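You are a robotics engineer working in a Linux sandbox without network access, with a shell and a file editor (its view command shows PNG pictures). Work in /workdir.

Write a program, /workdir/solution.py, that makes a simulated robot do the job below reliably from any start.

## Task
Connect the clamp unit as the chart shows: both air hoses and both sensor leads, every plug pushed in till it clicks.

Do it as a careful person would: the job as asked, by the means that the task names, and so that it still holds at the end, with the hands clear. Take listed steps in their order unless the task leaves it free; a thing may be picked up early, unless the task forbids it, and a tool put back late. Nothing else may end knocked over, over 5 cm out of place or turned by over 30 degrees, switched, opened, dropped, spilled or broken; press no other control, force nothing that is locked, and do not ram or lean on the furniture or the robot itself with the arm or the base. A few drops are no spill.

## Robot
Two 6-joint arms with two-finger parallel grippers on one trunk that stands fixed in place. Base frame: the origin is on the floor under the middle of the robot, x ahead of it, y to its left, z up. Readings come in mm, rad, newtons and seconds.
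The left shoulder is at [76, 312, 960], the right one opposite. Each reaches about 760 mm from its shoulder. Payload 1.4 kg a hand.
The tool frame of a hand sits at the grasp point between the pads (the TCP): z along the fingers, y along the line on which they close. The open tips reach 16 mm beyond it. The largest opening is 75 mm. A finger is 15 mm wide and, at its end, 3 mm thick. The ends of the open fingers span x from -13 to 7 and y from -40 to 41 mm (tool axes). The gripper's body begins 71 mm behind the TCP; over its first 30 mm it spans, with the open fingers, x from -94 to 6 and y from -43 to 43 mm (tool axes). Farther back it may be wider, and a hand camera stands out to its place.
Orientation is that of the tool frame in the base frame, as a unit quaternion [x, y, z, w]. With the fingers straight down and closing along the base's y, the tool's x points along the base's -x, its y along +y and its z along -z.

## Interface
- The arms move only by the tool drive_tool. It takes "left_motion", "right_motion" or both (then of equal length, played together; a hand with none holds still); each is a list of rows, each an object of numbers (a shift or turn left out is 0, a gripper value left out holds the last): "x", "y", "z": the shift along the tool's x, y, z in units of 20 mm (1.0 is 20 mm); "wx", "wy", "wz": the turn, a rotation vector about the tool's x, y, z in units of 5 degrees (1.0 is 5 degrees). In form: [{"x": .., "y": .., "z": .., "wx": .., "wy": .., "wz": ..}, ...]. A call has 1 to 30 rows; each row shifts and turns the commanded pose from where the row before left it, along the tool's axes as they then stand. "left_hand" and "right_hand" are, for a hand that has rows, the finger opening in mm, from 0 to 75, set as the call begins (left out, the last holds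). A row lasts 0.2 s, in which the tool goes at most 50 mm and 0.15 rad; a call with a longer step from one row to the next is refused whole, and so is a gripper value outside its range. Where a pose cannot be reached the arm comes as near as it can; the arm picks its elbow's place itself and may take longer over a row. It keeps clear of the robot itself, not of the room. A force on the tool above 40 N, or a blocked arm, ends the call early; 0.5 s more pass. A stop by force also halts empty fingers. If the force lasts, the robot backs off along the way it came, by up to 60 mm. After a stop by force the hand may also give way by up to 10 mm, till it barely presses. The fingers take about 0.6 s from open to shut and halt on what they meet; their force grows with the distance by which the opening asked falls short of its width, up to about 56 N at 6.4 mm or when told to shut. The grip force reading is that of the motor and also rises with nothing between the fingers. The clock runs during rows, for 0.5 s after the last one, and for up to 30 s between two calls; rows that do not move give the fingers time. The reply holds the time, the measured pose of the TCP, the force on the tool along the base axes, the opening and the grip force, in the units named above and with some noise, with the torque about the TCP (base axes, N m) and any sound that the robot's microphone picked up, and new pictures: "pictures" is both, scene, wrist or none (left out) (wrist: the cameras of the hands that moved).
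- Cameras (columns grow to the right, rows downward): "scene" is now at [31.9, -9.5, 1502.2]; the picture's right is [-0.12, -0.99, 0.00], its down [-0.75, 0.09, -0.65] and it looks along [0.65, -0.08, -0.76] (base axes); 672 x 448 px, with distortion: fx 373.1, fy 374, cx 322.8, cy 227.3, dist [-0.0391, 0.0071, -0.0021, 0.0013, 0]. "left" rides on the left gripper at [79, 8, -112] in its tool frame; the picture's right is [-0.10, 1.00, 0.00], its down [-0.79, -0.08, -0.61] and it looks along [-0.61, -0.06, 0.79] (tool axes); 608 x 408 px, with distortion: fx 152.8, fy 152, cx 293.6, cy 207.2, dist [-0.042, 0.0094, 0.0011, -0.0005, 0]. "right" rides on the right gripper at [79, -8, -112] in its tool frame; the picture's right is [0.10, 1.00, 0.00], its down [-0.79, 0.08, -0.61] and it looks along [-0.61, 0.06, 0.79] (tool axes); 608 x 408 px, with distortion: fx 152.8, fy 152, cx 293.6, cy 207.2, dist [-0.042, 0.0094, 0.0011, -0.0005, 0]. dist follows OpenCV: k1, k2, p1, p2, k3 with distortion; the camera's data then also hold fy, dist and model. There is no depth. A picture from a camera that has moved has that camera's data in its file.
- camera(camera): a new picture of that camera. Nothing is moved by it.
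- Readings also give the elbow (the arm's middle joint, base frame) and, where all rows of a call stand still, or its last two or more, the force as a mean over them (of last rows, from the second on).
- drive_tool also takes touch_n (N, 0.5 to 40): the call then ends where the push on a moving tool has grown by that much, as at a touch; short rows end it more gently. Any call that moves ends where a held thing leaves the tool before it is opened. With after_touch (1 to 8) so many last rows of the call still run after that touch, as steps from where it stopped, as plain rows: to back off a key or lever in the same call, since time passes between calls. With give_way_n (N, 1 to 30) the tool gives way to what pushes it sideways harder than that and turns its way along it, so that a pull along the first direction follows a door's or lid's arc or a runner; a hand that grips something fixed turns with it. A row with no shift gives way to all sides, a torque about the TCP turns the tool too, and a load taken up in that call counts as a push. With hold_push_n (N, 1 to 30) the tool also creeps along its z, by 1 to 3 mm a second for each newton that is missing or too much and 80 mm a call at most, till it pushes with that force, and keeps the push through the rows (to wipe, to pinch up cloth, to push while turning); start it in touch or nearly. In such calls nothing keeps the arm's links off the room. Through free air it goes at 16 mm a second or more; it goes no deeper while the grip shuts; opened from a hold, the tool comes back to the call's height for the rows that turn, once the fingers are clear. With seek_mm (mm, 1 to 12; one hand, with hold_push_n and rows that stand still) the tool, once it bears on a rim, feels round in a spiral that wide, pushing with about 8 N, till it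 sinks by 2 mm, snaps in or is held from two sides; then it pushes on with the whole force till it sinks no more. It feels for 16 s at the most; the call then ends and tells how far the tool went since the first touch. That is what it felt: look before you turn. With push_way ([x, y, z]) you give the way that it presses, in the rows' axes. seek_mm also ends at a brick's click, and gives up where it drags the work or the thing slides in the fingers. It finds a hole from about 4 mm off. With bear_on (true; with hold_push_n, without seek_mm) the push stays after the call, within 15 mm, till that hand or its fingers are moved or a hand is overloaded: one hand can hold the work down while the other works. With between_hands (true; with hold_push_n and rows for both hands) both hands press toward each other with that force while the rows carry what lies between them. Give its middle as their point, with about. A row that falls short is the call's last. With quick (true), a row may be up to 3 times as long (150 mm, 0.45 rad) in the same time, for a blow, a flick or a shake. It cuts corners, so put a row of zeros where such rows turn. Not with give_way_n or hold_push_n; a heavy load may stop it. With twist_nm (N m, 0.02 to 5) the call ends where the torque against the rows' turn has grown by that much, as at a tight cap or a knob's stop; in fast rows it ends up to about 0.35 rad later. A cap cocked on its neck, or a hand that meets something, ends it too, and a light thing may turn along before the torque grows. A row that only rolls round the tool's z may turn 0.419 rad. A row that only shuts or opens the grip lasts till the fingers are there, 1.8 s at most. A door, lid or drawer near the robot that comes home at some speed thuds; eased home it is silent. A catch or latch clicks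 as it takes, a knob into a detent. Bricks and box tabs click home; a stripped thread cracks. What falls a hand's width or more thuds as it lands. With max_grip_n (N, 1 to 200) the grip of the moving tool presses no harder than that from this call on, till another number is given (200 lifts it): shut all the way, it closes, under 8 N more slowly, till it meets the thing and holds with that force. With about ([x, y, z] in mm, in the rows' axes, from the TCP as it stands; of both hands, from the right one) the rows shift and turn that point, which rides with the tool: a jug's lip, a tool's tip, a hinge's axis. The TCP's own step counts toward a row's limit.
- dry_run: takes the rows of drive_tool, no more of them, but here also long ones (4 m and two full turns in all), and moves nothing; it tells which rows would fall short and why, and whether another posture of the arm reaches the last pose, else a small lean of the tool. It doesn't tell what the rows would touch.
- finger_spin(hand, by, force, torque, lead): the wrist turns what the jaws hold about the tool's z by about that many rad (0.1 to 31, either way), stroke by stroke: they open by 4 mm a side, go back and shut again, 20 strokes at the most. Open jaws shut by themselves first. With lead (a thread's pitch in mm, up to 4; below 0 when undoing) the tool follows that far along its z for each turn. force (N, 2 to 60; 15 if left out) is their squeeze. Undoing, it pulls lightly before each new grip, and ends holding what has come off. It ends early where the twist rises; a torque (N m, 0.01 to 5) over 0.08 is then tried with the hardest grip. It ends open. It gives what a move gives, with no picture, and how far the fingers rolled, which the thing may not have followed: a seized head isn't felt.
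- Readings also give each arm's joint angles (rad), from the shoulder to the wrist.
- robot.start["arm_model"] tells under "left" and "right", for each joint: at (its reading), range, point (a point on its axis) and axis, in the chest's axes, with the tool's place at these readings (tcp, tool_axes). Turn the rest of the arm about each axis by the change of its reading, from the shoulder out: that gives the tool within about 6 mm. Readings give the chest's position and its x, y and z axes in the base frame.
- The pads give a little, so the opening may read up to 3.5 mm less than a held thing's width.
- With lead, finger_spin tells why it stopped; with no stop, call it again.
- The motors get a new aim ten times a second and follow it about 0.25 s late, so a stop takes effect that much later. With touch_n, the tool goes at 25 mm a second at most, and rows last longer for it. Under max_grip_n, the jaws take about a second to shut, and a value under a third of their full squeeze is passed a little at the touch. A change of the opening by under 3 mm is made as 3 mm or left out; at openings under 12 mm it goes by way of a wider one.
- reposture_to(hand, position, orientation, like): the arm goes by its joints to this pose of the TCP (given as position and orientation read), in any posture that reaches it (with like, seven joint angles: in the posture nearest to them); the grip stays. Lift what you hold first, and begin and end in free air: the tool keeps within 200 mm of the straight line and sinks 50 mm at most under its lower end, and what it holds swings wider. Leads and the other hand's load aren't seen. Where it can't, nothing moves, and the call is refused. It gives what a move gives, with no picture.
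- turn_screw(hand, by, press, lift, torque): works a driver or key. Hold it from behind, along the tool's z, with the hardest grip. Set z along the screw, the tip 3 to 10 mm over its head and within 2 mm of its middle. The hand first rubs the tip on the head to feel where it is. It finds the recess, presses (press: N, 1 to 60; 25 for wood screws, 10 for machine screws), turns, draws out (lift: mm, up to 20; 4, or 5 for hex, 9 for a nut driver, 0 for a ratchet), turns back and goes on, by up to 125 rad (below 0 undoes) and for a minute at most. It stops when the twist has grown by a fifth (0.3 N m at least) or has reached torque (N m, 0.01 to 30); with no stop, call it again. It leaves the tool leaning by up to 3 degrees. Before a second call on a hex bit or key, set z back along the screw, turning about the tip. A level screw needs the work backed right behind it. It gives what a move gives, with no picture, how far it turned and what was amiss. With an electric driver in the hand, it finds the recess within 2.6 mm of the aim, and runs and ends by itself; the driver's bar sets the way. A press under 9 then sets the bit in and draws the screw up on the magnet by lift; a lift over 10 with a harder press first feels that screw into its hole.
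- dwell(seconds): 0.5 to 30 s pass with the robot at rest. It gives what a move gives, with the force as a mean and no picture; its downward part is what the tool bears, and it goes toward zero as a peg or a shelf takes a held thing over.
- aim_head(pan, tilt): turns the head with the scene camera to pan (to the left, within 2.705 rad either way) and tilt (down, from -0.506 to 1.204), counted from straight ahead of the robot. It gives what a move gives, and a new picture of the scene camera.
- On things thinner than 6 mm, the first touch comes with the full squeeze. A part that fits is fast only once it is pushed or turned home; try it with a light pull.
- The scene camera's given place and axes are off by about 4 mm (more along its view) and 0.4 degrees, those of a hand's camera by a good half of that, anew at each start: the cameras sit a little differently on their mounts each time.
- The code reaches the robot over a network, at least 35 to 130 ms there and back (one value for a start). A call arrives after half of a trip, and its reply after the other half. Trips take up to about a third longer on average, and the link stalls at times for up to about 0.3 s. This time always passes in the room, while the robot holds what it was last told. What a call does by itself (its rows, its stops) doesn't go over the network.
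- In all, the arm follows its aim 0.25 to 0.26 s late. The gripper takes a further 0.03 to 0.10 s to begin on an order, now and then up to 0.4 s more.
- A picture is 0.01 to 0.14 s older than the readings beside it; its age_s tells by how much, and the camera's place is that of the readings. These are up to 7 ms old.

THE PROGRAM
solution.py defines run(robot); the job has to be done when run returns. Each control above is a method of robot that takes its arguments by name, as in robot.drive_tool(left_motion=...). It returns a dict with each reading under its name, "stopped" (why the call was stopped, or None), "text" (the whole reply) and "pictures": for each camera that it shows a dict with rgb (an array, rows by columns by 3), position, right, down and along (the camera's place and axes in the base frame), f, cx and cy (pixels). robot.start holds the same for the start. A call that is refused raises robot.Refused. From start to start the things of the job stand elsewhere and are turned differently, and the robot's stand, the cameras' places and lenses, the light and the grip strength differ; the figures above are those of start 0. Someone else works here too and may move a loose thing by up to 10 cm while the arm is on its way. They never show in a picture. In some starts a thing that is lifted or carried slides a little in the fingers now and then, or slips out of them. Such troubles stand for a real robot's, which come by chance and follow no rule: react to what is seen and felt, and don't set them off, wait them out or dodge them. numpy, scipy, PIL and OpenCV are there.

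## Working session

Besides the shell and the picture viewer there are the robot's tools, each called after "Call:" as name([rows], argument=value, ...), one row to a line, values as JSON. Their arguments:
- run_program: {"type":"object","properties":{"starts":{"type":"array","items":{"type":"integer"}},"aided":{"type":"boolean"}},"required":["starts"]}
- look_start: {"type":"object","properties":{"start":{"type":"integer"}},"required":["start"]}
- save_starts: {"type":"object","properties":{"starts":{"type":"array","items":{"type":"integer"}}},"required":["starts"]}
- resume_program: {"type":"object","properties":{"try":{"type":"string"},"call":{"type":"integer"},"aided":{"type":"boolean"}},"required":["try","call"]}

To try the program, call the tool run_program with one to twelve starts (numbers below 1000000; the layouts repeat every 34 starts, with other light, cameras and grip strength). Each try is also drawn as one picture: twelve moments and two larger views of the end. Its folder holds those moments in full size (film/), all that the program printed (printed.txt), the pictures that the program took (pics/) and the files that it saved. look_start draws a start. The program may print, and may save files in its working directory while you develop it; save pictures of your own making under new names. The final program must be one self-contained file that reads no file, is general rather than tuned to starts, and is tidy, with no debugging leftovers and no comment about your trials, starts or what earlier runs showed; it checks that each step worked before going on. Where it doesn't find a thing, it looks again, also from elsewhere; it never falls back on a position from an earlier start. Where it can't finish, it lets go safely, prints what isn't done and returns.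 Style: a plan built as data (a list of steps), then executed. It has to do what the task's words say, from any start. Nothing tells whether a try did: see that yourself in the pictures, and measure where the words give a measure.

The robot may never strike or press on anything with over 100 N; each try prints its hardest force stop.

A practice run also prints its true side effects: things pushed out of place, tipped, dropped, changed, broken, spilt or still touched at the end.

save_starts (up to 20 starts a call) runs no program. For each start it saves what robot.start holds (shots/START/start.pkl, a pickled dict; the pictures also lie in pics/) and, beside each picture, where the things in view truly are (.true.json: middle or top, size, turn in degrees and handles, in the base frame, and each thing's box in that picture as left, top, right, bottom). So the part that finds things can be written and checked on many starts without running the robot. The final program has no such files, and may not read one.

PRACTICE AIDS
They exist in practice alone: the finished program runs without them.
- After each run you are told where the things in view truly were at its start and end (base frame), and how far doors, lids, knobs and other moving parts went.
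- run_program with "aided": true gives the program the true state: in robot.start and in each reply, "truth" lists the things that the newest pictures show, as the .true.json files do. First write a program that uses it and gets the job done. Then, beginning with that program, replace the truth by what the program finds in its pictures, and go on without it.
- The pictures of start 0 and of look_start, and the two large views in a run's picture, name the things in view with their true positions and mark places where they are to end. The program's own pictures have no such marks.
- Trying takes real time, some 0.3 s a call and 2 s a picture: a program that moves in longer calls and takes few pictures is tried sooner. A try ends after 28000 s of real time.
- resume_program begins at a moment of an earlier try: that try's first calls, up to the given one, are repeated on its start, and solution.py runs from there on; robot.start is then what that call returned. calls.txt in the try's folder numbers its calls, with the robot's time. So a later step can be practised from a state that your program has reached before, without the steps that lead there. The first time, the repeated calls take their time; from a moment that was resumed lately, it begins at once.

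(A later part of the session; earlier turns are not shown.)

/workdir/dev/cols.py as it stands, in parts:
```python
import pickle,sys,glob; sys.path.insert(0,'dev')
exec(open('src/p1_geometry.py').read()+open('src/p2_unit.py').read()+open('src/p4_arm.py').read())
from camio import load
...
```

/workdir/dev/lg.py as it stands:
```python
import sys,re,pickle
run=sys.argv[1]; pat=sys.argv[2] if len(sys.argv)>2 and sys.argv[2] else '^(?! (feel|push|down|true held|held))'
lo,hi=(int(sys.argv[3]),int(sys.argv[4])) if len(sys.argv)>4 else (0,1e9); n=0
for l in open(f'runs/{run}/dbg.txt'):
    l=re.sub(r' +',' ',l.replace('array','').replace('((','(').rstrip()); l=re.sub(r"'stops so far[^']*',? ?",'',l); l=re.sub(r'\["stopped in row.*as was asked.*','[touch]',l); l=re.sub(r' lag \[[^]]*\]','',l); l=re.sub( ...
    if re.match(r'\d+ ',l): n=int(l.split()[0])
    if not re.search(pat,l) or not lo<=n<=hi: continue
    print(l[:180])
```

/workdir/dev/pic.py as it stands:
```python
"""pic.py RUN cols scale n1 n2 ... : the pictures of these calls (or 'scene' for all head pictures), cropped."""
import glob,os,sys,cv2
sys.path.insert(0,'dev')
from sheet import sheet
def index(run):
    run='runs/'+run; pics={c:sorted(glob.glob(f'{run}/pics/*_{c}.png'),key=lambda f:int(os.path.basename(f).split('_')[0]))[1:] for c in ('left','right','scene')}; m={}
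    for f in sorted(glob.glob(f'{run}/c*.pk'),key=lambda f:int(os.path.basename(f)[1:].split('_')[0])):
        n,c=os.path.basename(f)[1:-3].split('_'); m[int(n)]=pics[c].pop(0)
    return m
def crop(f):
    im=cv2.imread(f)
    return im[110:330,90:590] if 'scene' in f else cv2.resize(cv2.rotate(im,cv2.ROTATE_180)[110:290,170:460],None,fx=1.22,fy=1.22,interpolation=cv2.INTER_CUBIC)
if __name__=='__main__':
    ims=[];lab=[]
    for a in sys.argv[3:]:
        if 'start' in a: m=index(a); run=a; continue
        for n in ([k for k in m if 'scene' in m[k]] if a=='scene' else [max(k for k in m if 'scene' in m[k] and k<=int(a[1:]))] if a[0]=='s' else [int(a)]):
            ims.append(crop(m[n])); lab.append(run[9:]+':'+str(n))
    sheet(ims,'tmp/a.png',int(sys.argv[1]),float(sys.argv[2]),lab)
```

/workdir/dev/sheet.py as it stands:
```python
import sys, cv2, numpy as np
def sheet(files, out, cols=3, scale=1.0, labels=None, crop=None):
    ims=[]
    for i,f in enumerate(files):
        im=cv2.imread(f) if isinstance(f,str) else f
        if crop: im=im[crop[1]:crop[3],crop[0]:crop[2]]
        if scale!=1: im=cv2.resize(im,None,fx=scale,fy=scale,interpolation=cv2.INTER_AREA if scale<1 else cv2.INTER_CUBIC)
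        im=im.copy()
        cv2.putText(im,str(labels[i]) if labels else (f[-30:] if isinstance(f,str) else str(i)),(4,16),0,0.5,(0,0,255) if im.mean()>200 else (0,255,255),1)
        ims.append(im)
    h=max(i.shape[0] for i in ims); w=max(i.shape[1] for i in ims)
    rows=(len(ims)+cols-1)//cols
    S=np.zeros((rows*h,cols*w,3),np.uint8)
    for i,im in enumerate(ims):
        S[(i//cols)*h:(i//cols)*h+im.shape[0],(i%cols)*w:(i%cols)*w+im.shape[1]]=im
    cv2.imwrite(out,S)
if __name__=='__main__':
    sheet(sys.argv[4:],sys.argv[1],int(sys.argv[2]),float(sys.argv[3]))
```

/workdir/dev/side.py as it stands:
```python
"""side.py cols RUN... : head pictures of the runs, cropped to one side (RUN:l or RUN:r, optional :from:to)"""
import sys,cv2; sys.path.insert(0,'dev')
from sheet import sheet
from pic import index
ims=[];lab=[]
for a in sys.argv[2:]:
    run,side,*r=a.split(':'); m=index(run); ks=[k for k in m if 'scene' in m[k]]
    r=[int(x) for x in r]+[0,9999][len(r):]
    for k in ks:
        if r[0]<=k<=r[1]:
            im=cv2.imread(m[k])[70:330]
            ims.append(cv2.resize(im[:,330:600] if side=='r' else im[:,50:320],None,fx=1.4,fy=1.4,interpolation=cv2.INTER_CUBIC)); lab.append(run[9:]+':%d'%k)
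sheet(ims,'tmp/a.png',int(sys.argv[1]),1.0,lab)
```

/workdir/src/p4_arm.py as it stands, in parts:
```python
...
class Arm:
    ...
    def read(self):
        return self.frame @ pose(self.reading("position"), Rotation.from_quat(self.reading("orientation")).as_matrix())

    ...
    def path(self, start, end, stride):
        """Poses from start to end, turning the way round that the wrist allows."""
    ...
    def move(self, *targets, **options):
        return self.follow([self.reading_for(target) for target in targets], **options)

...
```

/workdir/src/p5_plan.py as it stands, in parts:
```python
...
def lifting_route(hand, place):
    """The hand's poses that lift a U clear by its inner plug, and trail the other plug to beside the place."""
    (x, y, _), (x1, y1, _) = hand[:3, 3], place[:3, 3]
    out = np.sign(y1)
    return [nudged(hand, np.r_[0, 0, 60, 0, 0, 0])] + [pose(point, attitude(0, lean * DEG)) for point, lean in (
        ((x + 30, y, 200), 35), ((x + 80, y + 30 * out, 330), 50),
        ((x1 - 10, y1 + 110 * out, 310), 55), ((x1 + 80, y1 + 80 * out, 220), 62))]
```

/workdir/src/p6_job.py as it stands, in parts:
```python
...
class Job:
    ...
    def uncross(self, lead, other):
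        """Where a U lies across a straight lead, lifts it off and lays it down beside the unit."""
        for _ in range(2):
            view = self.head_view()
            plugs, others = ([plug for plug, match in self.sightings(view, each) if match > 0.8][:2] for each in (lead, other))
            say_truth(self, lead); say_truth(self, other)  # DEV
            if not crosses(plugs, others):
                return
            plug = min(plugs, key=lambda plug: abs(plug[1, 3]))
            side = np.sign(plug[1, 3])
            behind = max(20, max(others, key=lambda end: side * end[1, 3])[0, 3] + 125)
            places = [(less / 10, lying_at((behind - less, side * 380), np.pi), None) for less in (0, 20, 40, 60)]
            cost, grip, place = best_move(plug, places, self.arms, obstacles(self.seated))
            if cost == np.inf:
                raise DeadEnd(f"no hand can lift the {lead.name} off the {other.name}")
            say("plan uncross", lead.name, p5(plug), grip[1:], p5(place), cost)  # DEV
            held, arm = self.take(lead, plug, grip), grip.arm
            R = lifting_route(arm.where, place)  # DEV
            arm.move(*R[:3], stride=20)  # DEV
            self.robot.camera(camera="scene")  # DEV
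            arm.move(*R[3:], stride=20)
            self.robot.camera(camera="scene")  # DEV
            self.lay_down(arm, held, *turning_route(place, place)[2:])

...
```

View /workdir/tmp/a.png

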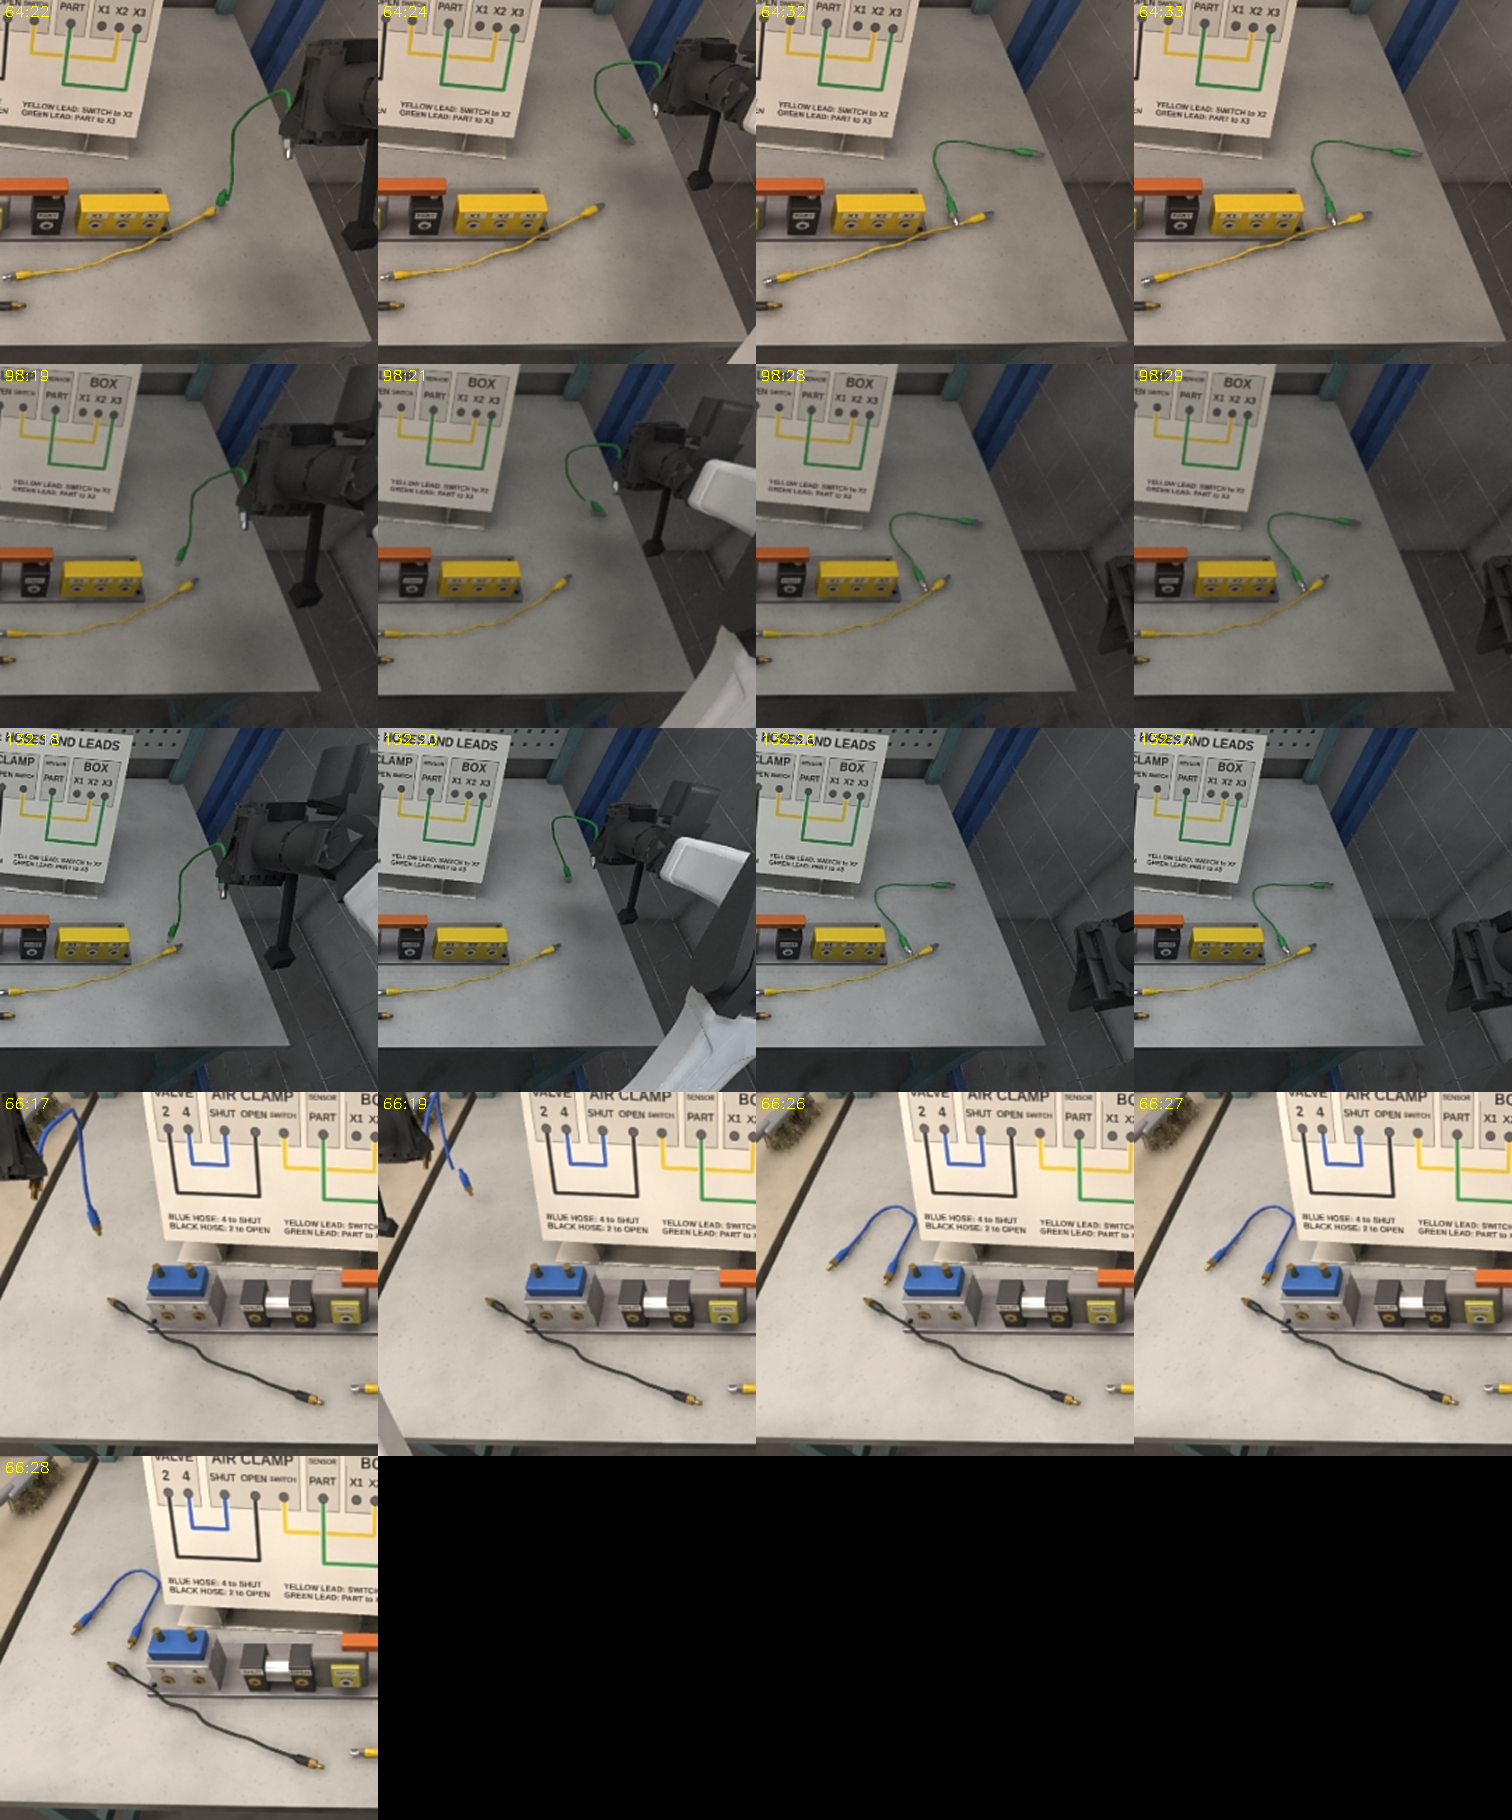

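```bash
cd /workdir; python3 - <<'E'
def sub(f,a,b,n=1):
    s=open(f).read(); assert s.count(a)>=1,(f,a); open(f,'w').write(s.replace(a,b) if n==0 else s.replace(a,b,n))
P3,P4,P5,P6='src/p3_plugs.py','src/p4_arm.py','src/p5_plan.py','src/p6_job.py'
sub(P5,"((x1 - 10, y1 + 110 * out, 310), 55), ((x1 + 80, y1 + 80 * out, 220), 62))]","((x1 - 50, y1 + 70 * out, 310), 55), ((x1 + 30, y1 + 40 * out, 220), 62))]")
sub(P6,"behind = max(20, max(others, key=lambda end: side * end[1, 3])[0, 3] + 125)","behind = max(100, max(others, key=lambda end: side * end[1, 3])[0, 3] + 110)")
sub(P6,'''            R = lifting_route(arm.where, place)  # DEV
            arm.move(*R[:3], stride=20)  # DEV
            self.robot.camera(camera="scene")  # DEV
            arm.move(*R[3:], stride=20)
            self.robot.camera(camera="scene")  # DEV
''','''            arm.move(*lifting_route(arm.where, place), stride=20)
''')
E
./mk.sh
```

```text
(no output)
```

Call:
run_program(starts=[64,66,46,35,36,43,51,53,54,56,58,60], aided=true)

```text
start 64: the program ran to its end; ended at 817 s after 448 calls; force stops 0; side effects: none; picture: runs/025_start64/film.png
truly, at the start (base frame, mm): blue air hose middle [635.0, 456.0, 744.0]; blue hose plug middle [546.0, 508.0, 747.0], turned -99.0 degrees; blue hose plug middle [534.0, 433.0, 747.0], turned -99.0 degrees; black air hose middle [338.0, 169.0, 744.0]; black hose plug middle [333.0, 358.0, 747.0], turned 1.0 degrees; black hose plug middle [342.0, -21.0, 747.0], turned 1.0 degrees; yellow sensor lead middle [393.0, -230.0, 744.0]; yellow sensor plug middle [395.0, -40.0, 747.0], turned -1.0 degrees; yellow sensor plug middle [393.0, -419.0, 748.0], turned -4.0 degrees; green sensor lead middle [432.0, -349.0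, 744.0]; green sensor plug middle [335.0, -311.0, 747.0], turned -89.0 degrees; green sensor plug middle [336.0, -387.0, 747.0], turned -90.0 degrees
truly, at the end (base frame, mm): blue air hose middle [354.0, 201.0, 780.0]; blue hose plug middle [449.0, 155.0, 790.0], turned 90.0 degrees; blue hose plug middle [449.0, 245.0, 790.0], turned 90.0 degrees; black air hose middle [360.0, 187.0, 781.0]; black hose plug middle [449.0, 294.0, 790.0], turned -87.0 degrees; black hose plug middle [449.0, 80.0, 790.0], turned 89.0 degrees; yellow sensor lead middle [373.0, -104.0, 757.0]; yellow sensor plug middle [449.0, 10.0, 790.0], turned -88.0 degrees; yellow sensor plug middle [436.0, -266.0, 747.0], turned -142.0 degrees; green sensor lead middle [365.0, -167.0, 772.0]; green sensor plug middle [449.0, -255.0, 791.0], turned 89.0 degrees; green sensor plug middle [449.0, -85.0, 790.0], turned 90.0 degrees
In the step connect: the fingers did not get round the plug
In the step connect: the fingers did not get round the plug
In the step connect: the fingers did not get round the plug
In the step connect: the fingers did not get round the plug
In the step connect: the plug is not in the fingers
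In the step connect: the fingers did not get round the plug
In the step connect: the fingers did not get round the plug
In the step connect: the plug of the yellow lead is not where it was
In the step connect: the plug of the yellow lead is not where it was
In the step connect: the plug of the yellow lead is not where it was
In the step connect: no hand can take a plug of the yellow lead
Not done: yellow lead to X2

start 66: the program ran to its end; ended at 638 s after 338 calls; force stops 0; side effects: none; picture: runs/025_start66/film.png
truly, at the start (base frame, mm): blue air hose middle [490.0, 485.0, 745.0]; blue hose plug middle [412.0, 595.0, 747.0], turned -129.0 degrees; blue hose plug middle [406.0, 377.0, 748.0], turned -58.0 degrees; black air hose middle [428.0, 348.0, 744.0]; black hose plug middle [469.0, 533.0, 749.0], turned -3.0 degrees; black hose plug middle [368.0, 169.0, 747.0], turned -21.0 degrees; yellow sensor lead middle [363.0, -167.0, 744.0]; yellow sensor plug middle [365.0, 23.0, 747.0], turned -1.0 degrees; yellow sensor plug middle [362.0, -356.0, 747.0], turned -1.0 degrees; green sensor lead middle [599.0, -329.0, 744.0]; green sensor plug middle [495.0, -324.0, 747.0], turned -71.0 degrees; green sensor plug middle [519.0, -396.0, 747.0], turned -71.0 degrees; connection chart middle [696.0, 163.0, 903.0], turned -93.0 degrees
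truly, at the end (base frame, mm): blue air hose middle [355.0, 248.0, 780.0]; blue hose plug middle [450.0, 205.0, 790.0], turned 90.0 degrees; blue hose plug middle [450.0, 295.0, 790.0], turned 90.0 degrees; black air hose middle [360.0, 237.0, 781.0]; black hose plug middle [449.0, 344.0, 790.0], turned -88.0 degrees; black hose plug middle [449.0, 130.0, 790.0], turned 90.0 degrees; yellow sensor lead middle [363.0, -49.0, 776.0]; yellow sensor plug middle [449.0, 60.0, 790.0], turned -89.0 degrees; yellow sensor plug middle [449.0, -160.0, 790.0], turned -92.0 degrees; green sensor lead middle [362.0, -120.0, 778.0]; green sensor plug middle [449.0, -205.0, 790.0], turned 90.0 degrees; green sensor plug middle [449.0, -35.0, 790.0], turned 90.0 degrees
All eight plugs clicked and are in their sockets.

start 46: the program ran to its end; ended at 556 s after 297 calls; force stops 0; side effects: none; picture: runs/025_start46/film.png
truly, at the start (base frame, mm): blue air hose middle [680.0, 328.0, 744.0]; blue hose plug middle [582.0, 363.0, 747.0], turned -88.0 degrees; blue hose plug middle [585.0, 287.0, 747.0], turned -88.0 degrees; black air hose middle [402.0, 175.0, 744.0]; black hose plug middle [367.0, 362.0, 747.0], turned 10.0 degrees; black hose plug middle [436.0, -11.0, 747.0], turned 10.0 degrees; yellow sensor lead middle [433.0, -363.0, 744.0]; yellow sensor plug middle [451.0, -175.0, 747.0], turned -5.0 degrees; yellow sensor plug middle [414.0, -552.0, 747.0], turned -5.0 degrees; green sensor lead middle [696.0, -454.0, 744.0]; green sensor plug middle [595.0, -480.0, 747.0], turned -55.0 degrees; green sensor plug middle [639.0, -542.0, 747.0], turned -55.0 degrees
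truly, at the end (base frame, mm): blue air hose middle [404.0, 101.0, 781.0]; blue hose plug middle [499.0, 55.0, 790.0], turned 90.0 degrees; blue hose plug middle [500.0, 145.0, 790.0], turned 90.0 degrees; black air hose middle [410.0, 87.0, 782.0]; black hose plug middle [499.0, 194.0, 790.0], turned -88.0 degrees; black hose plug middle [499.0, -20.0, 790.0], turned 90.0 degrees; yellow sensor lead middle [413.0, -199.0, 778.0]; yellow sensor plug middle [499.0, -90.0, 790.0], turned -89.0 degrees; yellow sensor plug middle [499.0, -310.0, 790.0], turned -89.0 degrees; green sensor lead middle [411.0, -270.0, 780.0]; green sensor plug middle [499.0, -355.0, 790.0], turned 90.0 degrees; green sensor plug middle [499.0, -185.0, 790.0], turned 90.0 degrees
All eight plugs clicked and are in their sockets.

start 35: the program ran to its end; ended at 558 s after 293 calls; force stops 0; side effects: none; picture: runs/025_start35/film.png
truly, at the start (base frame, mm): blue air hose middle [582.0, 369.0, 744.0]; blue hose plug middle [484.0, 402.0, 747.0], turned -87.0 degrees; blue hose plug middle [488.0, 326.0, 747.0], turned -87.0 degrees; black air hose middle [325.0, 124.0, 744.0]; black hose plug middle [328.0, 313.0, 747.0], turned -1.0 degrees; black hose plug middle [321.0, -66.0, 747.0], turned -1.0 degrees; yellow sensor lead middle [387.0, -251.0, 744.0]; yellow sensor plug middle [415.0, -63.0, 747.0], turned -8.0 degrees; yellow sensor plug middle [360.0, -438.0, 747.0], turned -8.0 degrees; green sensor lead middle [671.0, -474.0, 744.0]; green sensor plug middle [569.0, -454.0, 747.0], turned -79.0 degrees; green sensor plug middle [583.0, -529.0, 747.0], turned -79.0 degrees
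truly, at the end (base frame, mm): blue air hose middle [354.0, 102.0, 781.0]; blue hose plug middle [449.0, 55.0, 790.0], turned 90.0 degrees; blue hose plug middle [449.0, 145.0, 790.0], turned 89.0 degrees; black air hose middle [360.0, 88.0, 782.0]; black hose plug middle [450.0, 195.0, 790.0], turned -89.0 degrees; black hose plug middle [449.0, -20.0, 790.0], turned 89.0 degrees; yellow sensor lead middle [363.0, -199.0, 776.0]; yellow sensor plug middle [449.0, -90.0, 790.0], turned -89.0 degrees; yellow sensor plug middle [449.0, -310.0, 790.0], turned -90.0 degrees; green sensor lead middle [361.0, -270.0, 779.0]; green sensor plug middle [449.0, -355.0, 790.0], turned 90.0 degrees; green sensor plug middle [449.0, -185.0, 790.0], turned 90.0 degrees
All eight plugs clicked and are in their sockets.

start 36: the program ran to its end; ended at 540 s after 297 calls; force stops 0; side effects: none; picture: runs/025_start36/film.png
truly, at the start (base frame, mm): blue air hose middle [650.0, 332.0, 744.0]; blue hose plug middle [565.0, 392.0, 747.0], turned -104.0 degrees; blue hose plug middle [547.0, 318.0, 747.0], turned -104.0 degrees; black air hose middle [351.0, 76.0, 744.0]; black hose plug middle [329.0, 265.0, 747.0], turned 6.0 degrees; black hose plug middle [372.0, -112.0, 747.0], turned 6.0 degrees; yellow sensor lead middle [353.0, -180.0, 744.0]; yellow sensor plug middle [325.0, 7.0, 747.0], turned 9.0 degrees; yellow sensor plug middle [382.0, -368.0, 747.0], turned 9.0 degrees; green sensor lead middle [601.0, -540.0, 744.0]; green sensor plug middle [512.0, -486.0, 747.0], turned -100.0 degrees; green sensor plug middle [499.0, -561.0, 747.0], turned -100.0 degrees
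truly, at the end (base frame, mm): blue air hose middle [354.0, 102.0, 780.0]; blue hose plug middle [449.0, 55.0, 790.0], turned 90.0 degrees; blue hose plug middle [449.0, 145.0, 790.0], turned 90.0 degrees; black air hose middle [360.0, 87.0, 781.0]; black hose plug middle [449.0, 194.0, 790.0], turned -88.0 degrees; black hose plug middle [449.0, -20.0, 790.0], turned 90.0 degrees; yellow sensor lead middle [363.0, -199.0, 776.0]; yellow sensor plug middle [449.0, -90.0, 790.0], turned -88.0 degrees; yellow sensor plug middle [449.0, -310.0, 790.0], turned -91.0 degrees; green sensor lead middle [361.0, -269.0, 779.0]; green sensor plug middle [449.0, -355.0, 790.0], turned 89.0 degrees; green sensor plug middle [449.0, -185.0, 790.0], turned 90.0 degrees
All eight plugs clicked and are in their sockets.

start 43: the program ran to its end; ended at 573 s after 310 calls; force stops 0; side effects: none; picture: runs/025_start43/film.png
truly, at the start (base frame, mm): blue air hose middle [560.0, 379.0, 744.0]; blue hose plug middle [458.0, 390.0, 747.0], turned -75.0 degrees; blue hose plug middle [477.0, 317.0, 747.0], turned -75.0 degrees; black air hose middle [382.0, 185.0, 744.0]; black hose plug middle [394.0, 374.0, 747.0], turned -4.0 degrees; black hose plug middle [370.0, -4.0, 747.0], turned -4.0 degrees; yellow sensor lead middle [372.0, -300.0, 744.0]; yellow sensor plug middle [380.0, -110.0, 747.0], turned -2.0 degrees; yellow sensor plug middle [364.0, -489.0, 747.0], turned -2.0 degrees; green sensor lead middle [614.0, -470.0, 744.0]; green sensor plug middle [511.0, -463.0, 747.0], turned -72.0 degrees; green sensor plug middle [533.0, -535.0, 747.0], turned -72.0 degrees
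truly, at the end (base frame, mm): blue air hose middle [354.0, 101.0, 780.0]; blue hose plug middle [449.0, 55.0, 790.0], turned 90.0 degrees; blue hose plug middle [450.0, 145.0, 790.0], turned 90.0 degrees; black air hose middle [360.0, 87.0, 782.0]; black hose plug middle [449.0, 194.0, 790.0], turned -88.0 degrees; black hose plug middle [449.0, -20.0, 790.0], turned 90.0 degrees; yellow sensor lead middle [363.0, -199.0, 776.0]; yellow sensor plug middle [449.0, -90.0, 790.0], turned -90.0 degrees; yellow sensor plug middle [449.0, -310.0, 790.0], turned -92.0 degrees; green sensor lead middle [361.0, -270.0, 780.0]; green sensor plug middle [449.0, -355.0, 790.0], turned 89.0 degrees; green sensor plug middle [449.0, -185.0, 790.0], turned 90.0 degrees
All eight plugs clicked and are in their sockets.

start 51: the program ran to its end; ended at 553 s after 291 calls; force stops 0; side effects: none; picture: runs/025_start51/film.png
truly, at the start (base frame, mm): blue air hose middle [587.0, 422.0, 744.0]; blue hose plug middle [492.0, 463.0, 747.0], turned -92.0 degrees; blue hose plug middle [489.0, 387.0, 747.0], turned -92.0 degrees; black air hose middle [397.0, 268.0, 744.0]; black hose plug middle [424.0, 455.0, 747.0], turned -8.0 degrees; black hose plug middle [369.0, 80.0, 747.0], turned -8.0 degrees; yellow sensor lead middle [393.0, -225.0, 744.0]; yellow sensor plug middle [389.0, -35.0, 747.0], turned 1.0 degrees; yellow sensor plug middle [398.0, -414.0, 747.0], turned 1.0 degrees; green sensor lead middle [643.0, -368.0, 744.0]; green sensor plug middle [541.0, -350.0, 747.0], turned -79.0 degrees; green sensor plug middle [556.0, -424.0, 747.0], turned -79.0 degrees
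truly, at the end (base frame, mm): blue air hose middle [404.0, 201.0, 781.0]; blue hose plug middle [500.0, 155.0, 790.0], turned 90.0 degrees; blue hose plug middle [500.0, 245.0, 790.0], turned 90.0 degrees; black air hose middle [410.0, 187.0, 782.0]; black hose plug middle [500.0, 295.0, 790.0], turned -89.0 degrees; black hose plug middle [499.0, 80.0, 790.0], turned 90.0 degrees; yellow sensor lead middle [413.0, -99.0, 776.0]; yellow sensor plug middle [499.0, 10.0, 790.0], turned -90.0 degrees; yellow sensor plug middle [499.0, -210.0, 790.0], turned -91.0 degrees; green sensor lead middle [412.0, -170.0, 778.0]; green sensor plug middle [499.0, -255.0, 790.0], turned 90.0 degrees; green sensor plug middle [499.0, -85.0, 790.0], turned 90.0 degrees
All eight plugs clicked and are in their sockets.

start 53: the program ran to its end; ended at 535 s after 286 calls; force stops 0; side effects: none; picture: runs/025_start53/film.png
truly, at the start (base frame, mm): blue air hose middle [596.0, 353.0, 744.0]; blue hose plug middle [505.0, 402.0, 747.0], turned -97.0 degrees; blue hose plug middle [496.0, 326.0, 747.0], turned -97.0 degrees; black air hose middle [422.0, 164.0, 744.0]; black hose plug middle [428.0, 354.0, 747.0], turned -2.0 degrees; black hose plug middle [415.0, -25.0, 747.0], turned -2.0 degrees; yellow sensor lead middle [392.0, -331.0, 744.0]; yellow sensor plug middle [401.0, -142.0, 747.0], turned -3.0 degrees; yellow sensor plug middle [382.0, -520.0, 747.0], turned -3.0 degrees; green sensor lead middle [539.0, -463.0, 744.0]; green sensor plug middle [438.0, -436.0, 747.0], turned -84.0 degrees; green sensor plug middle [446.0, -511.0, 747.0], turned -84.0 degrees
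truly, at the end (base frame, mm): blue air hose middle [354.0, 101.0, 781.0]; blue hose plug middle [449.0, 55.0, 790.0], turned 90.0 degrees; blue hose plug middle [449.0, 145.0, 790.0], turned 90.0 degrees; black air hose middle [360.0, 87.0, 782.0]; black hose plug middle [450.0, 195.0, 790.0], turned -89.0 degrees; black hose plug middle [449.0, -20.0, 790.0], turned 90.0 degrees; yellow sensor lead middle [363.0, -199.0, 778.0]; yellow sensor plug middle [449.0, -90.0, 790.0], turned -88.0 degrees; yellow sensor plug middle [449.0, -310.0, 790.0], turned -89.0 degrees; green sensor lead middle [361.0, -270.0, 779.0]; green sensor plug middle [449.0, -355.0, 790.0], turned 90.0 degrees; green sensor plug middle [449.0, -185.0, 790.0], turned 90.0 degrees
All eight plugs clicked and are in their sockets.

start 54: the program ran to its end; ended at 565 s after 308 calls; force stops 0; side effects: none; picture: runs/025_start54/film.png
truly, at the start (base frame, mm): blue air hose middle [544.0, 356.0, 744.0]; blue hose plug middle [441.0, 350.0, 747.0], turned -65.0 degrees; blue hose plug middle [472.0, 281.0, 747.0], turned -65.0 degrees; black air hose middle [357.0, 128.0, 744.0]; black hose plug middle [341.0, 317.0, 747.0], turned 5.0 degrees; black hose plug middle [373.0, -61.0, 747.0], turned 5.0 degrees; yellow sensor lead middle [369.0, -251.0, 744.0]; yellow sensor plug middle [418.0, -68.0, 747.0], turned -15.0 degrees; yellow sensor plug middle [319.0, -434.0, 747.0], turned -15.0 degrees; green sensor lead middle [614.0, -573.0, 744.0]; green sensor plug middle [547.0, -494.0, 747.0], turned -118.0 degrees; green sensor plug middle [511.0, -561.0, 747.0], turned -118.0 degrees
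truly, at the end (base frame, mm): blue air hose middle [354.0, 101.0, 782.0]; blue hose plug middle [449.0, 55.0, 790.0], turned 89.0 degrees; blue hose plug middle [449.0, 145.0, 790.0], turned 90.0 degrees; black air hose middle [360.0, 87.0, 782.0]; black hose plug middle [449.0, 194.0, 790.0], turned -88.0 degrees; black hose plug middle [449.0, -20.0, 790.0], turned 90.0 degrees; yellow sensor lead middle [363.0, -200.0, 778.0]; yellow sensor plug middle [449.0, -90.0, 790.0], turned -90.0 degrees; yellow sensor plug middle [449.0, -310.0, 790.0], turned 89.0 degrees; green sensor lead middle [361.0, -270.0, 780.0]; green sensor plug middle [449.0, -355.0, 790.0], turned 89.0 degrees; green sensor plug middle [449.0, -185.0, 790.0], turned 90.0 degrees
All eight plugs clicked and are in their sockets.

start 56: the program ran to its end; ended at 688 s after 379 calls; force stops 0; side effects: none; picture: runs/025_start56/film.png
truly, at the start (base frame, mm): blue air hose middle [536.0, 321.0, 744.0]; blue hose plug middle [448.0, 375.0, 747.0], turned -100.0 degrees; blue hose plug middle [434.0, 301.0, 747.0], turned -100.0 degrees; black air hose middle [326.0, 111.0, 744.0]; black hose plug middle [330.0, 300.0, 747.0], turned -1.0 degrees; black hose plug middle [322.0, -79.0, 747.0], turned -1.0 degrees; yellow sensor lead middle [370.0, -228.0, 744.0]; yellow sensor plug middle [418.0, -44.0, 747.0], turned -15.0 degrees; yellow sensor plug middle [322.0, -411.0, 747.0], turned -15.0 degrees; green sensor lead middle [525.0, -467.0, 744.0]; green sensor plug middle [424.0, -495.0, 747.0], turned -54.0 degrees; green sensor plug middle [469.0, -556.0, 747.0], turned -54.0 degrees; connection chart middle [707.0, -142.0, 903.0], turned -84.0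 degrees
truly, at the end (base frame, mm): blue air hose middle [354.0, 101.0, 781.0]; blue hose plug middle [449.0, 55.0, 790.0], turned 90.0 degrees; blue hose plug middle [450.0, 145.0, 790.0], turned 90.0 degrees; black air hose middle [359.0, 88.0, 781.0]; black hose plug middle [449.0, 194.0, 790.0], turned -89.0 degrees; black hose plug middle [448.0, -19.0, 790.0], turned 88.0 degrees; yellow sensor lead middle [363.0, -198.0, 776.0]; yellow sensor plug middle [449.0, -90.0, 790.0], turned -91.0 degrees; yellow sensor plug middle [449.0, -310.0, 790.0], turned -91.0 degrees; green sensor lead middle [362.0, -269.0, 777.0]; green sensor plug middle [449.0, -355.0, 790.0], turned 89.0 degrees; green sensor plug middle [449.0, -185.0, 790.0], turned 90.0 degrees
In the step connect: the right arm: stopped in row 9 (right hand): the arm was blocked; the commanded pose is now the measured one
All eight plugs clicked and are in their sockets.

start 58: the program ran to its end; ended at 575 s after 311 calls; force stops 0; side effects: none; picture: runs/025_start58/film.png
truly, at the start (base frame, mm): blue air hose middle [683.0, 378.0, 744.0]; blue hose plug middle [581.0, 396.0, 747.0], turned -79.0 degrees; blue hose plug middle [596.0, 321.0, 747.0], turned -79.0 degrees; black air hose middle [462.0, 95.0, 744.0]; black hose plug middle [458.0, 284.0, 747.0], turned 1.0 degrees; black hose plug middle [466.0, -95.0, 747.0], turned 1.0 degrees; yellow sensor lead middle [365.0, -221.0, 744.0]; yellow sensor plug middle [359.0, -31.0, 747.0], turned 2.0 degrees; yellow sensor plug middle [370.0, -410.0, 747.0], turned 2.0 degrees; green sensor lead middle [612.0, -504.0, 744.0]; green sensor plug middle [532.0, -439.0, 747.0], turned -107.0 degrees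; green sensor plug middle [509.0, -511.0, 747.0], turned -108.0 degrees
truly, at the end (base frame, mm): blue air hose middle [404.0, 101.0, 780.0]; blue hose plug middle [500.0, 55.0, 790.0], turned 90.0 degrees; blue hose plug middle [499.0, 145.0, 790.0], turned 90.0 degrees; black air hose middle [410.0, 87.0, 782.0]; black hose plug middle [500.0, 195.0, 790.0], turned -89.0 degrees; black hose plug middle [499.0, -20.0, 790.0], turned 90.0 degrees; yellow sensor lead middle [413.0, -200.0, 778.0]; yellow sensor plug middle [499.0, -90.0, 790.0], turned -92.0 degrees; yellow sensor plug middle [499.0, -310.0, 790.0], turned 91.0 degrees; green sensor lead middle [411.0, -270.0, 779.0]; green sensor plug middle [499.0, -355.0, 790.0], turned 89.0 degrees; green sensor plug middle [499.0, -185.0, 790.0], turned 90.0 degrees
All eight plugs clicked and are in their sockets.

start 60: the program ran to its end; ended at 566 s after 296 calls; force stops 0; side effects: none; picture: runs/025_start60/film.png
truly, at the start (base frame, mm): blue air hose middle [607.0, 278.0, 744.0]; blue hose plug middle [506.0, 302.0, 747.0], turned -82.0 degrees; blue hose plug middle [517.0, 227.0, 747.0], turned -82.0 degrees; black air hose middle [430.0, 90.0, 744.0]; black hose plug middle [441.0, 279.0, 747.0], turned -3.0 degrees; black hose plug middle [419.0, -99.0, 747.0], turned -3.0 degrees; yellow sensor lead middle [394.0, -371.0, 744.0]; yellow sensor plug middle [365.0, -184.0, 747.0], turned 9.0 degrees; yellow sensor plug middle [422.0, -559.0, 747.0], turned 9.0 degrees; green sensor lead middle [631.0, -558.0, 744.0]; green sensor plug middle [537.0, -514.0, 747.0], turned -94.0 degrees; green sensor plug middle [532.0, -590.0, 747.0], turned -94.0 degrees
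truly, at the end (base frame, mm): blue air hose middle [404.0, 52.0, 781.0]; blue hose plug middle [499.0, 5.0, 790.0], turned 89.0 degrees; blue hose plug middle [499.0, 95.0, 790.0], turned 89.0 degrees; black air hose middle [410.0, 37.0, 782.0]; black hose plug middle [499.0, 145.0, 790.0], turned -89.0 degrees; black hose plug middle [499.0, -70.0, 790.0], turned 90.0 degrees; yellow sensor lead middle [412.0, -249.0, 778.0]; yellow sensor plug middle [499.0, -140.0, 790.0], turned -89.0 degrees; yellow sensor plug middle [499.0, -360.0, 790.0], turned -91.0 degrees; green sensor lead middle [411.0, -320.0, 779.0]; green sensor plug middle [499.0, -405.0, 790.0], turned 90.0 degrees; green sensor plug middle [499.0, -235.0, 790.0], turned 90.0 degrees
All eight plugs clicked and are in their sockets.
```

```bash
cd /workdir; export OMP_NUM_THREADS=1 OPENBLAS_NUM_THREADS=1; python3 dev/lg.py 025_start64 'plan|TROUBLE|between|touch|truth' 80 200 | cut -c1-170 | head -40; python3 dev/lg.py 025_start56 'TROUBLE|plan' | cut -c1-200; python3 dev/side.py 4 025_start64:r:20:175
```

```text
97 touch 0.41 sunk -0.5 at [-68.71 -72.37 17.23] F [0.2, -1.6, 1.4] w 34.8 0.2 [touch]
 between [-69.9 -61.5 7.1 0.1 91.7] 0.96 miss [-1. 3.4 -0. -0.2 -0.1 -0.5]
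 truth [([-15., -3., 50.]), -88.0, 90), ([-29., -279., 7.]), -142.0, 90)]
plan yellow lead X2 right F [-30.1 -282.6 7.2 -0.3 -51.2] 28.0 0.0 [2.08]
132 touch 0.45 sunk -14.8 at [-39.94 -274.74 31.53] F [-2.4, 0.9, 2.2] w 34.5 0.0 [touch]
 between [-46. -266.7 6.8 0.9 -51.1] 0.92 miss [-10.8 13.8 -0.4 0.5 -1.1 0.8]
136 touch 0.52 sunk -0.8 at [-54.11 -258.45 17.32] F [0.4, 1.2, 3.4] w 34.5 0.1 [touch]
 between [-30.8 -282.4 7.2 0.1 -50.] 0.96 miss [18.5 -18.2 0. 0.6 -1.4 0.6]
140 touch 0.56 sunk -12.4 at [-45.98 -273.18 29.13] F [-4.3, 1.8, 6.7] w 34.5 0.0 [touch]
 between [-30.6 -282.9 7.2 -0. -51.4] 0.97 miss [10.9 -4.4 -12.5 -0.6 -4.4 -2.6]
TROUBLE 142 the fingers did not get round the plug
 truth [([-15., -3., 50.]), -88.0, 90), ([-29., -279., 7.]), -142.0, 90)]
plan yellow lead X2 right F [-30.2 -282.5 7.2 -0.3 -51.3] 28.0 0.0 [2.06]
151 touch 0.46 sunk -6.9 at [-44.3 -277.95 23.57] F [-2.1, 1.0, 3.0] w 34.5 0.1 [touch]
 between [-38.4 -275.2 7. 0.6 -51.8] 0.95 miss [1.2 8.7 -0.2 1.1 -1. 0.3]
156 touch 0.48 sunk -4.7 at [-46.05 -269.09 21.32] F [-1.3, 0.8, 3.4] w 34.5 0.0 [touch]
 between [-36. -277. 7.1 0.3 -51.3] 0.96 miss [5.3 -2.1 -0.1 2. -1.3 0.6]
161 touch 0.57 sunk -11.0 at [-43.5 -271.73 27.74] F [-1.6, 1.7, 2.0] w 34.5 0.1 [touch]
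 between [-31. -282.9 7.2 0. -51.7] 0.97 miss [8.2 -5.7 -10.9 1.9 -2. -0.5]
TROUBLE 163 the fingers did not get round the plug
 truth [([-15., -3., 50.]), -88.0, 90), ([-29., -279., 7.]), -142.0, 90)]
plan yellow lead X2 right F [-30.2 -282.5 7.2 -0.3 -51.3] 28.0 0.0 [2.08]
169 touch 0.52 sunk -13.2 at [-42.42 -274.91 29.93] F [-2.6, 0.9, 1.5] w 34.5 0.0 [touch]
 between [-31.1 -282.6 7.2 -0.1 -52.3] 0.97 miss [7. -2.7 -13.2 1. -2. -0.6]
176 touch 0.42 sunk -17.4 at [-42.97 -277.37 34.11] F [-1.0, 0.1, -1.3] w 34.5 0.1 [touch]
 between [-46.4 -265.4 6.8 0.9 -51.] 0.91 miss [-8.1 17.8 -0.4 1.5 -4.1 1.2]
180 touch 0.52 sunk -1.7 at [-54.05 -256.75 18.4] F [-0.2, 0.6, 5.5] w 34.5 0.1 [touch]
 between [-33.3 -279.7 7.2 0.1 -51.8] 0.96 miss [16. -16.2 -0. 1.2 -4.1 -1.]
TROUBLE 182 the fingers did not get round the plug
 truth [([-15., -3., 50.]), -88.0, 90), ([-29., -279., 7.]), -142.0, 90)]
plan yellow lead X2 right F [-30.2 -282.5 7.2 -0.3 -51.3] 28.0 0.0 [2.03]
191 touch 0.41 sunk -6.0 at [-45.72 -277.8 22.65] F [0.4, 1.5, -0.3] w 34.5 0.0 [touch]
 between [-37.1 -276.6 7.1 0.3 -51.6] 0.96 miss [3.9 7.1 -0.1 1.9 -1.4 0.8]
198 touch 0.55 sunk -11.5 at [-43.45 -273.29 28.09] F [-1.3, 0.8, 1.9] w 34.5 0.0 [touch]
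 between [-30.8 -283. 7.2 0. -52.5] 0.97 miss [8.5 -4. -11.4 2.6 -2.2 -0.7]
plan black hose OPEN left F [-140.9 7.4 7.2 -0.1 -89.4] 28.0 0.0 [30. 4. 0. 30.]
plan black hose 2 left F [-144.2 334.1 7.1 -0.6 77.2] 28.0 0.0 [0.]
plan yellow lead SWITCH right F [-45.9 30.6 7.3 0.4 73.7] 35.0 0.0 [30. 4. 1.13 31.13]
TROUBLE 124 the right arm: stopped in row 9 (right hand): the arm was blocked; the commanded pose is now the measured one
plan yellow lead SWITCH left F [-48. -9.5 7.3 -0.3 8.9] 28.0 0.0 [30. 4. 0. 30.]
plan yellow lead X2 right F [-137.4 -282.1 7.3 -0.4 -71.9] 28.0 0.0 [0.]
plan blue hose None left B [-25.6 380.8 7.2 0.8 170.5] 14.0 0.0 [inf inf inf inf 12.03 10.6]
plan blue hose 4 left F [-1.5 438.8 7.3 0.8 -81.6] 28.0 0.0 [0. 25. 28. 28.]
plan blue hose SHUT left F [-31.6 175.8 7.2 -0. 10.6] 28.0 9.0 [1.5]
plan green lead PART right F [8.7 -473. 7.2 -0.1 -148.9] 28.0 18.0 [28.5 3.5 inf inf]
plan green lead X3 right F [-127. -246.3 7.2 -0.2 -62.3] 28.0 0.0 [0.]
```

View /workdir/tmp/a.png

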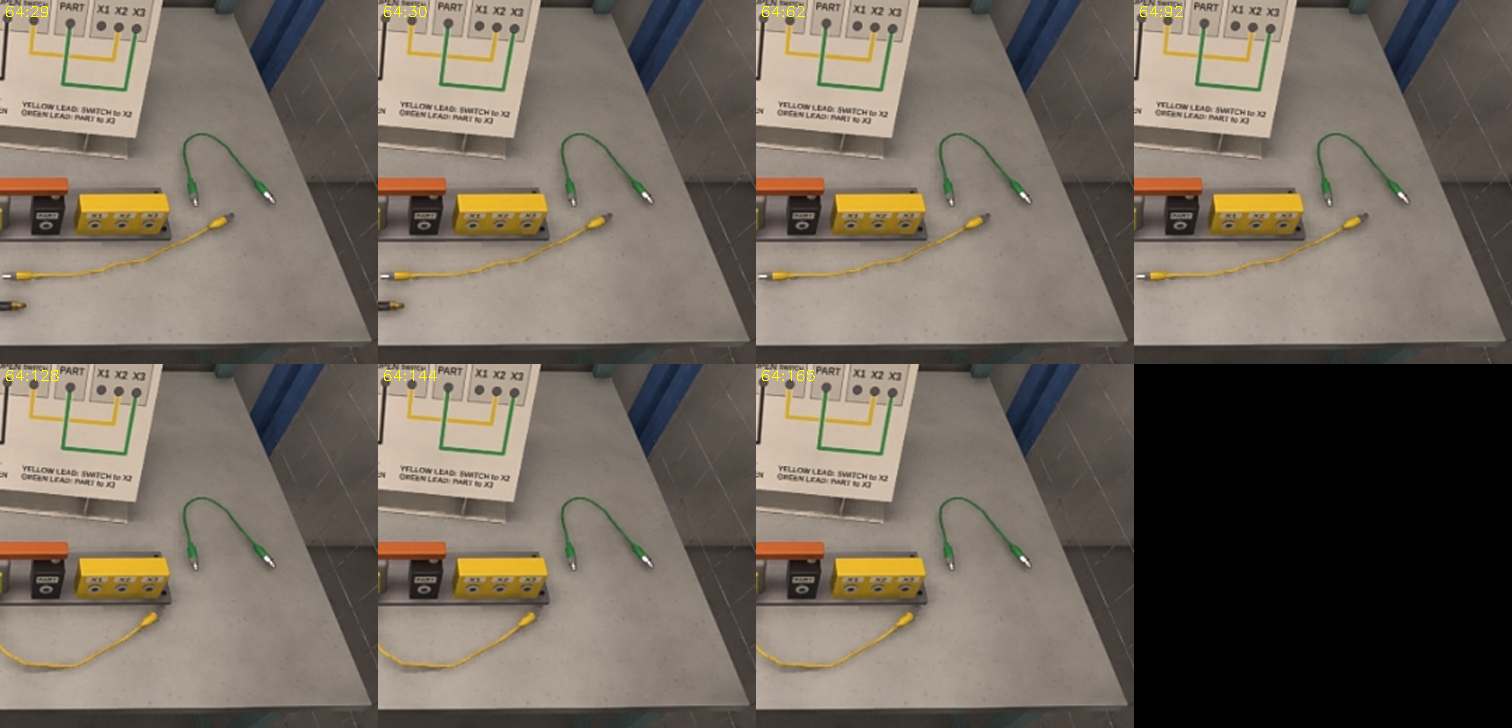

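```bash
cd /workdir; export OMP_NUM_THREADS=1 OPENBLAS_NUM_THREADS=1; python3 dev/lg.py 025_start56 '.' 100 128 | cut -c1-200; python3 dev/lg.py 025_start64 '.' 127 142 | cut -c1-200; python3 - <<'E'
import sys,cv2; sys.path.insert(0,'/workdir/dev')
from sheet import sheet
from pic import index,crop
m=index('025_start64'); k=[k for k in m if 'right' in m[k] and 127<k<141]
m2=index('025_start56'); k2=[k for k in m2 if 'right' in m2[k] and 100<k<128]
sheet([crop(m[n]) for n in k]+[crop(m2[n]) for n in k2],'/workdir/tmp/b.png',4,1.1,k+k2)
E
```

```text
107 front 0.75 tip [-9.5 0.9 3.79] at [-50.03 -9.03 61.97] F [-1.7, -1.0, 0.3] w 12.5 57.8
 true held [-3. -6. -1.] -101.0 86
 feel [-6. 1.05 3.14] [-1.65 -1.1 0.43]
 feel [-3.66 0.97 2.47] [-1.83 -0.94 0.28]
 feel [-2.56 -0.94 1.46] [-1.76 -0.9 0.26]
 feel [-1.66 -0.19 2.14] [-1.93 -1.39 0.24]
 feel [0.5 0.62 2.64] [-1.64 -0.65 0.48]
 feel [2.28 0.51 2.26] [-2.18 -1.23 0.68]
 push 6 [2.59 -0.33 2.64] [-5.69 0.15 2.75] [0.1 0.1 0.1]
 push 8 [3.49 -0.59 3.74] [-8.18 0.32 3.53] [-0. 0.1 0.1]
 push 10 [3.4 -0.6 4.12] [-14.26 -2.13 4.78] [0.2 0.2 0.]
 push 12 [6.38 -1.24 5.79] [-10.13 -0.33 0.05] [0.1 0.6 0.2]
 push 15 [8.88 -1.49 5.79] [-16.09 -2.86 3.35] [0.1 0.6 0.4]
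 push 18 [9.22 -2.62 5.71] [-18.82 1.12 4.69] [0.5 0.5 0.1]
 push 21 [9.84 -2.17 6.41] [-26.12 -2. 5.86] [0.9 0.3 0.1]
 push 23 [10.69 -3. 6.53] [-21.27 2.73 7.19] [0.8 0.2 0.2]
 push 25 [9.67 -2.05 5.94] [-35.18 -5.17 14.88] [0.6 -0. 0.]
 push 27 [12.3 -2.97 6.84] [-17.13 4.24 1.24] [-0.1 0.1 -0.1]
TROUBLE 124 the right arm: stopped in row 9 (right hand): the arm was blocked; the commanded pose is now the measured one
 down -17.1 [-0.9 0.8 2.4]
 down -0.3 [1.3 0.1 0.6]
resync [-1.3 0.4 -6. -0.4 -1.4 -1.4]
 found yellow lead [([-130.4, -280.8, 7.2, -0.4, -62.8]), 0.95), ([-48., -9.5, 7.3, -0.3, 8.9]), 0.94), ([-191.9, -133.3, 7.2, 0.2, -99.4]), 0.8)]
 truth [([-45., -15., 7.]), -81.0, 90), ([-130., -291., 7.]), 27.0, 90)]
plan yellow lead SWITCH left F [-48. -9.5 7.3 -0.3 8.9] 28.0 0.0 [30. 4. 0. 30.]
129 hover 0.71 at [-41.9 -268.31 82.35] F [0.6, -0.8, 1.9] w 34.5 0.2
 found yellow lead [([-30.8, -282.4, 7.6, -1.2, -51.9]), 0.96), ([-45.5, -268.1, 7.8, 3.4, 143.7]), 0.78)]
 down -0.2 [-2.4 0.91 2.2]
132 touch 0.45 sunk -14.8 at [-39.94 -274.74 31.53] F [-2.4, 0.9, 2.2] w 34.5 0.0 [touch]
 between [-46. -266.7 6.8 0.9 -51.1] 0.92 miss [-10.8 13.8 -0.4 0.5 -1.1 0.8]
 down -22.5 [0.41 1.2 3.4]
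136 touch 0.52 sunk -0.8 at [-54.11 -258.45 17.32] F [0.4, 1.2, 3.4] w 34.5 0.1 [touch]
 between [-30.8 -282.4 7.2 0.1 -50.] 0.96 miss [18.5 -18.2 0. 0.6 -1.4 0.6]
 down 0.6 [-4.29 1.82 6.7]
140 touch 0.56 sunk -12.4 at [-45.98 -273.18 29.13] F [-4.3, 1.8, 6.7] w 34.5 0.0 [touch]
 between [-30.6 -282.9 7.2 -0. -51.4] 0.97 miss [10.9 -4.4 -12.5 -0.6 -4.4 -2.6]
TROUBLE 142 the fingers did not get round the plug
resync [3.4 1. 12.1 0.8 4.8 1.7]
 found yellow lead [([-30.2, -282.5, 7.2, -0.3, -51.3]), 0.95), ([-67.7, -21.7, 7.2, -0.1, 34.6]), 0.78), ([-82.9, -30.9, 7.2, -0., 50.1]), 0.78)]
 truth [([-15., -3., 50.]), -88.0, 90), ([-29., -279., 7.]), -142.0, 90)]
plan yellow lead X2 right F [-30.2 -282.5 7.2 -0.3 -51.3] 28.0 0.0 [2.06]
```

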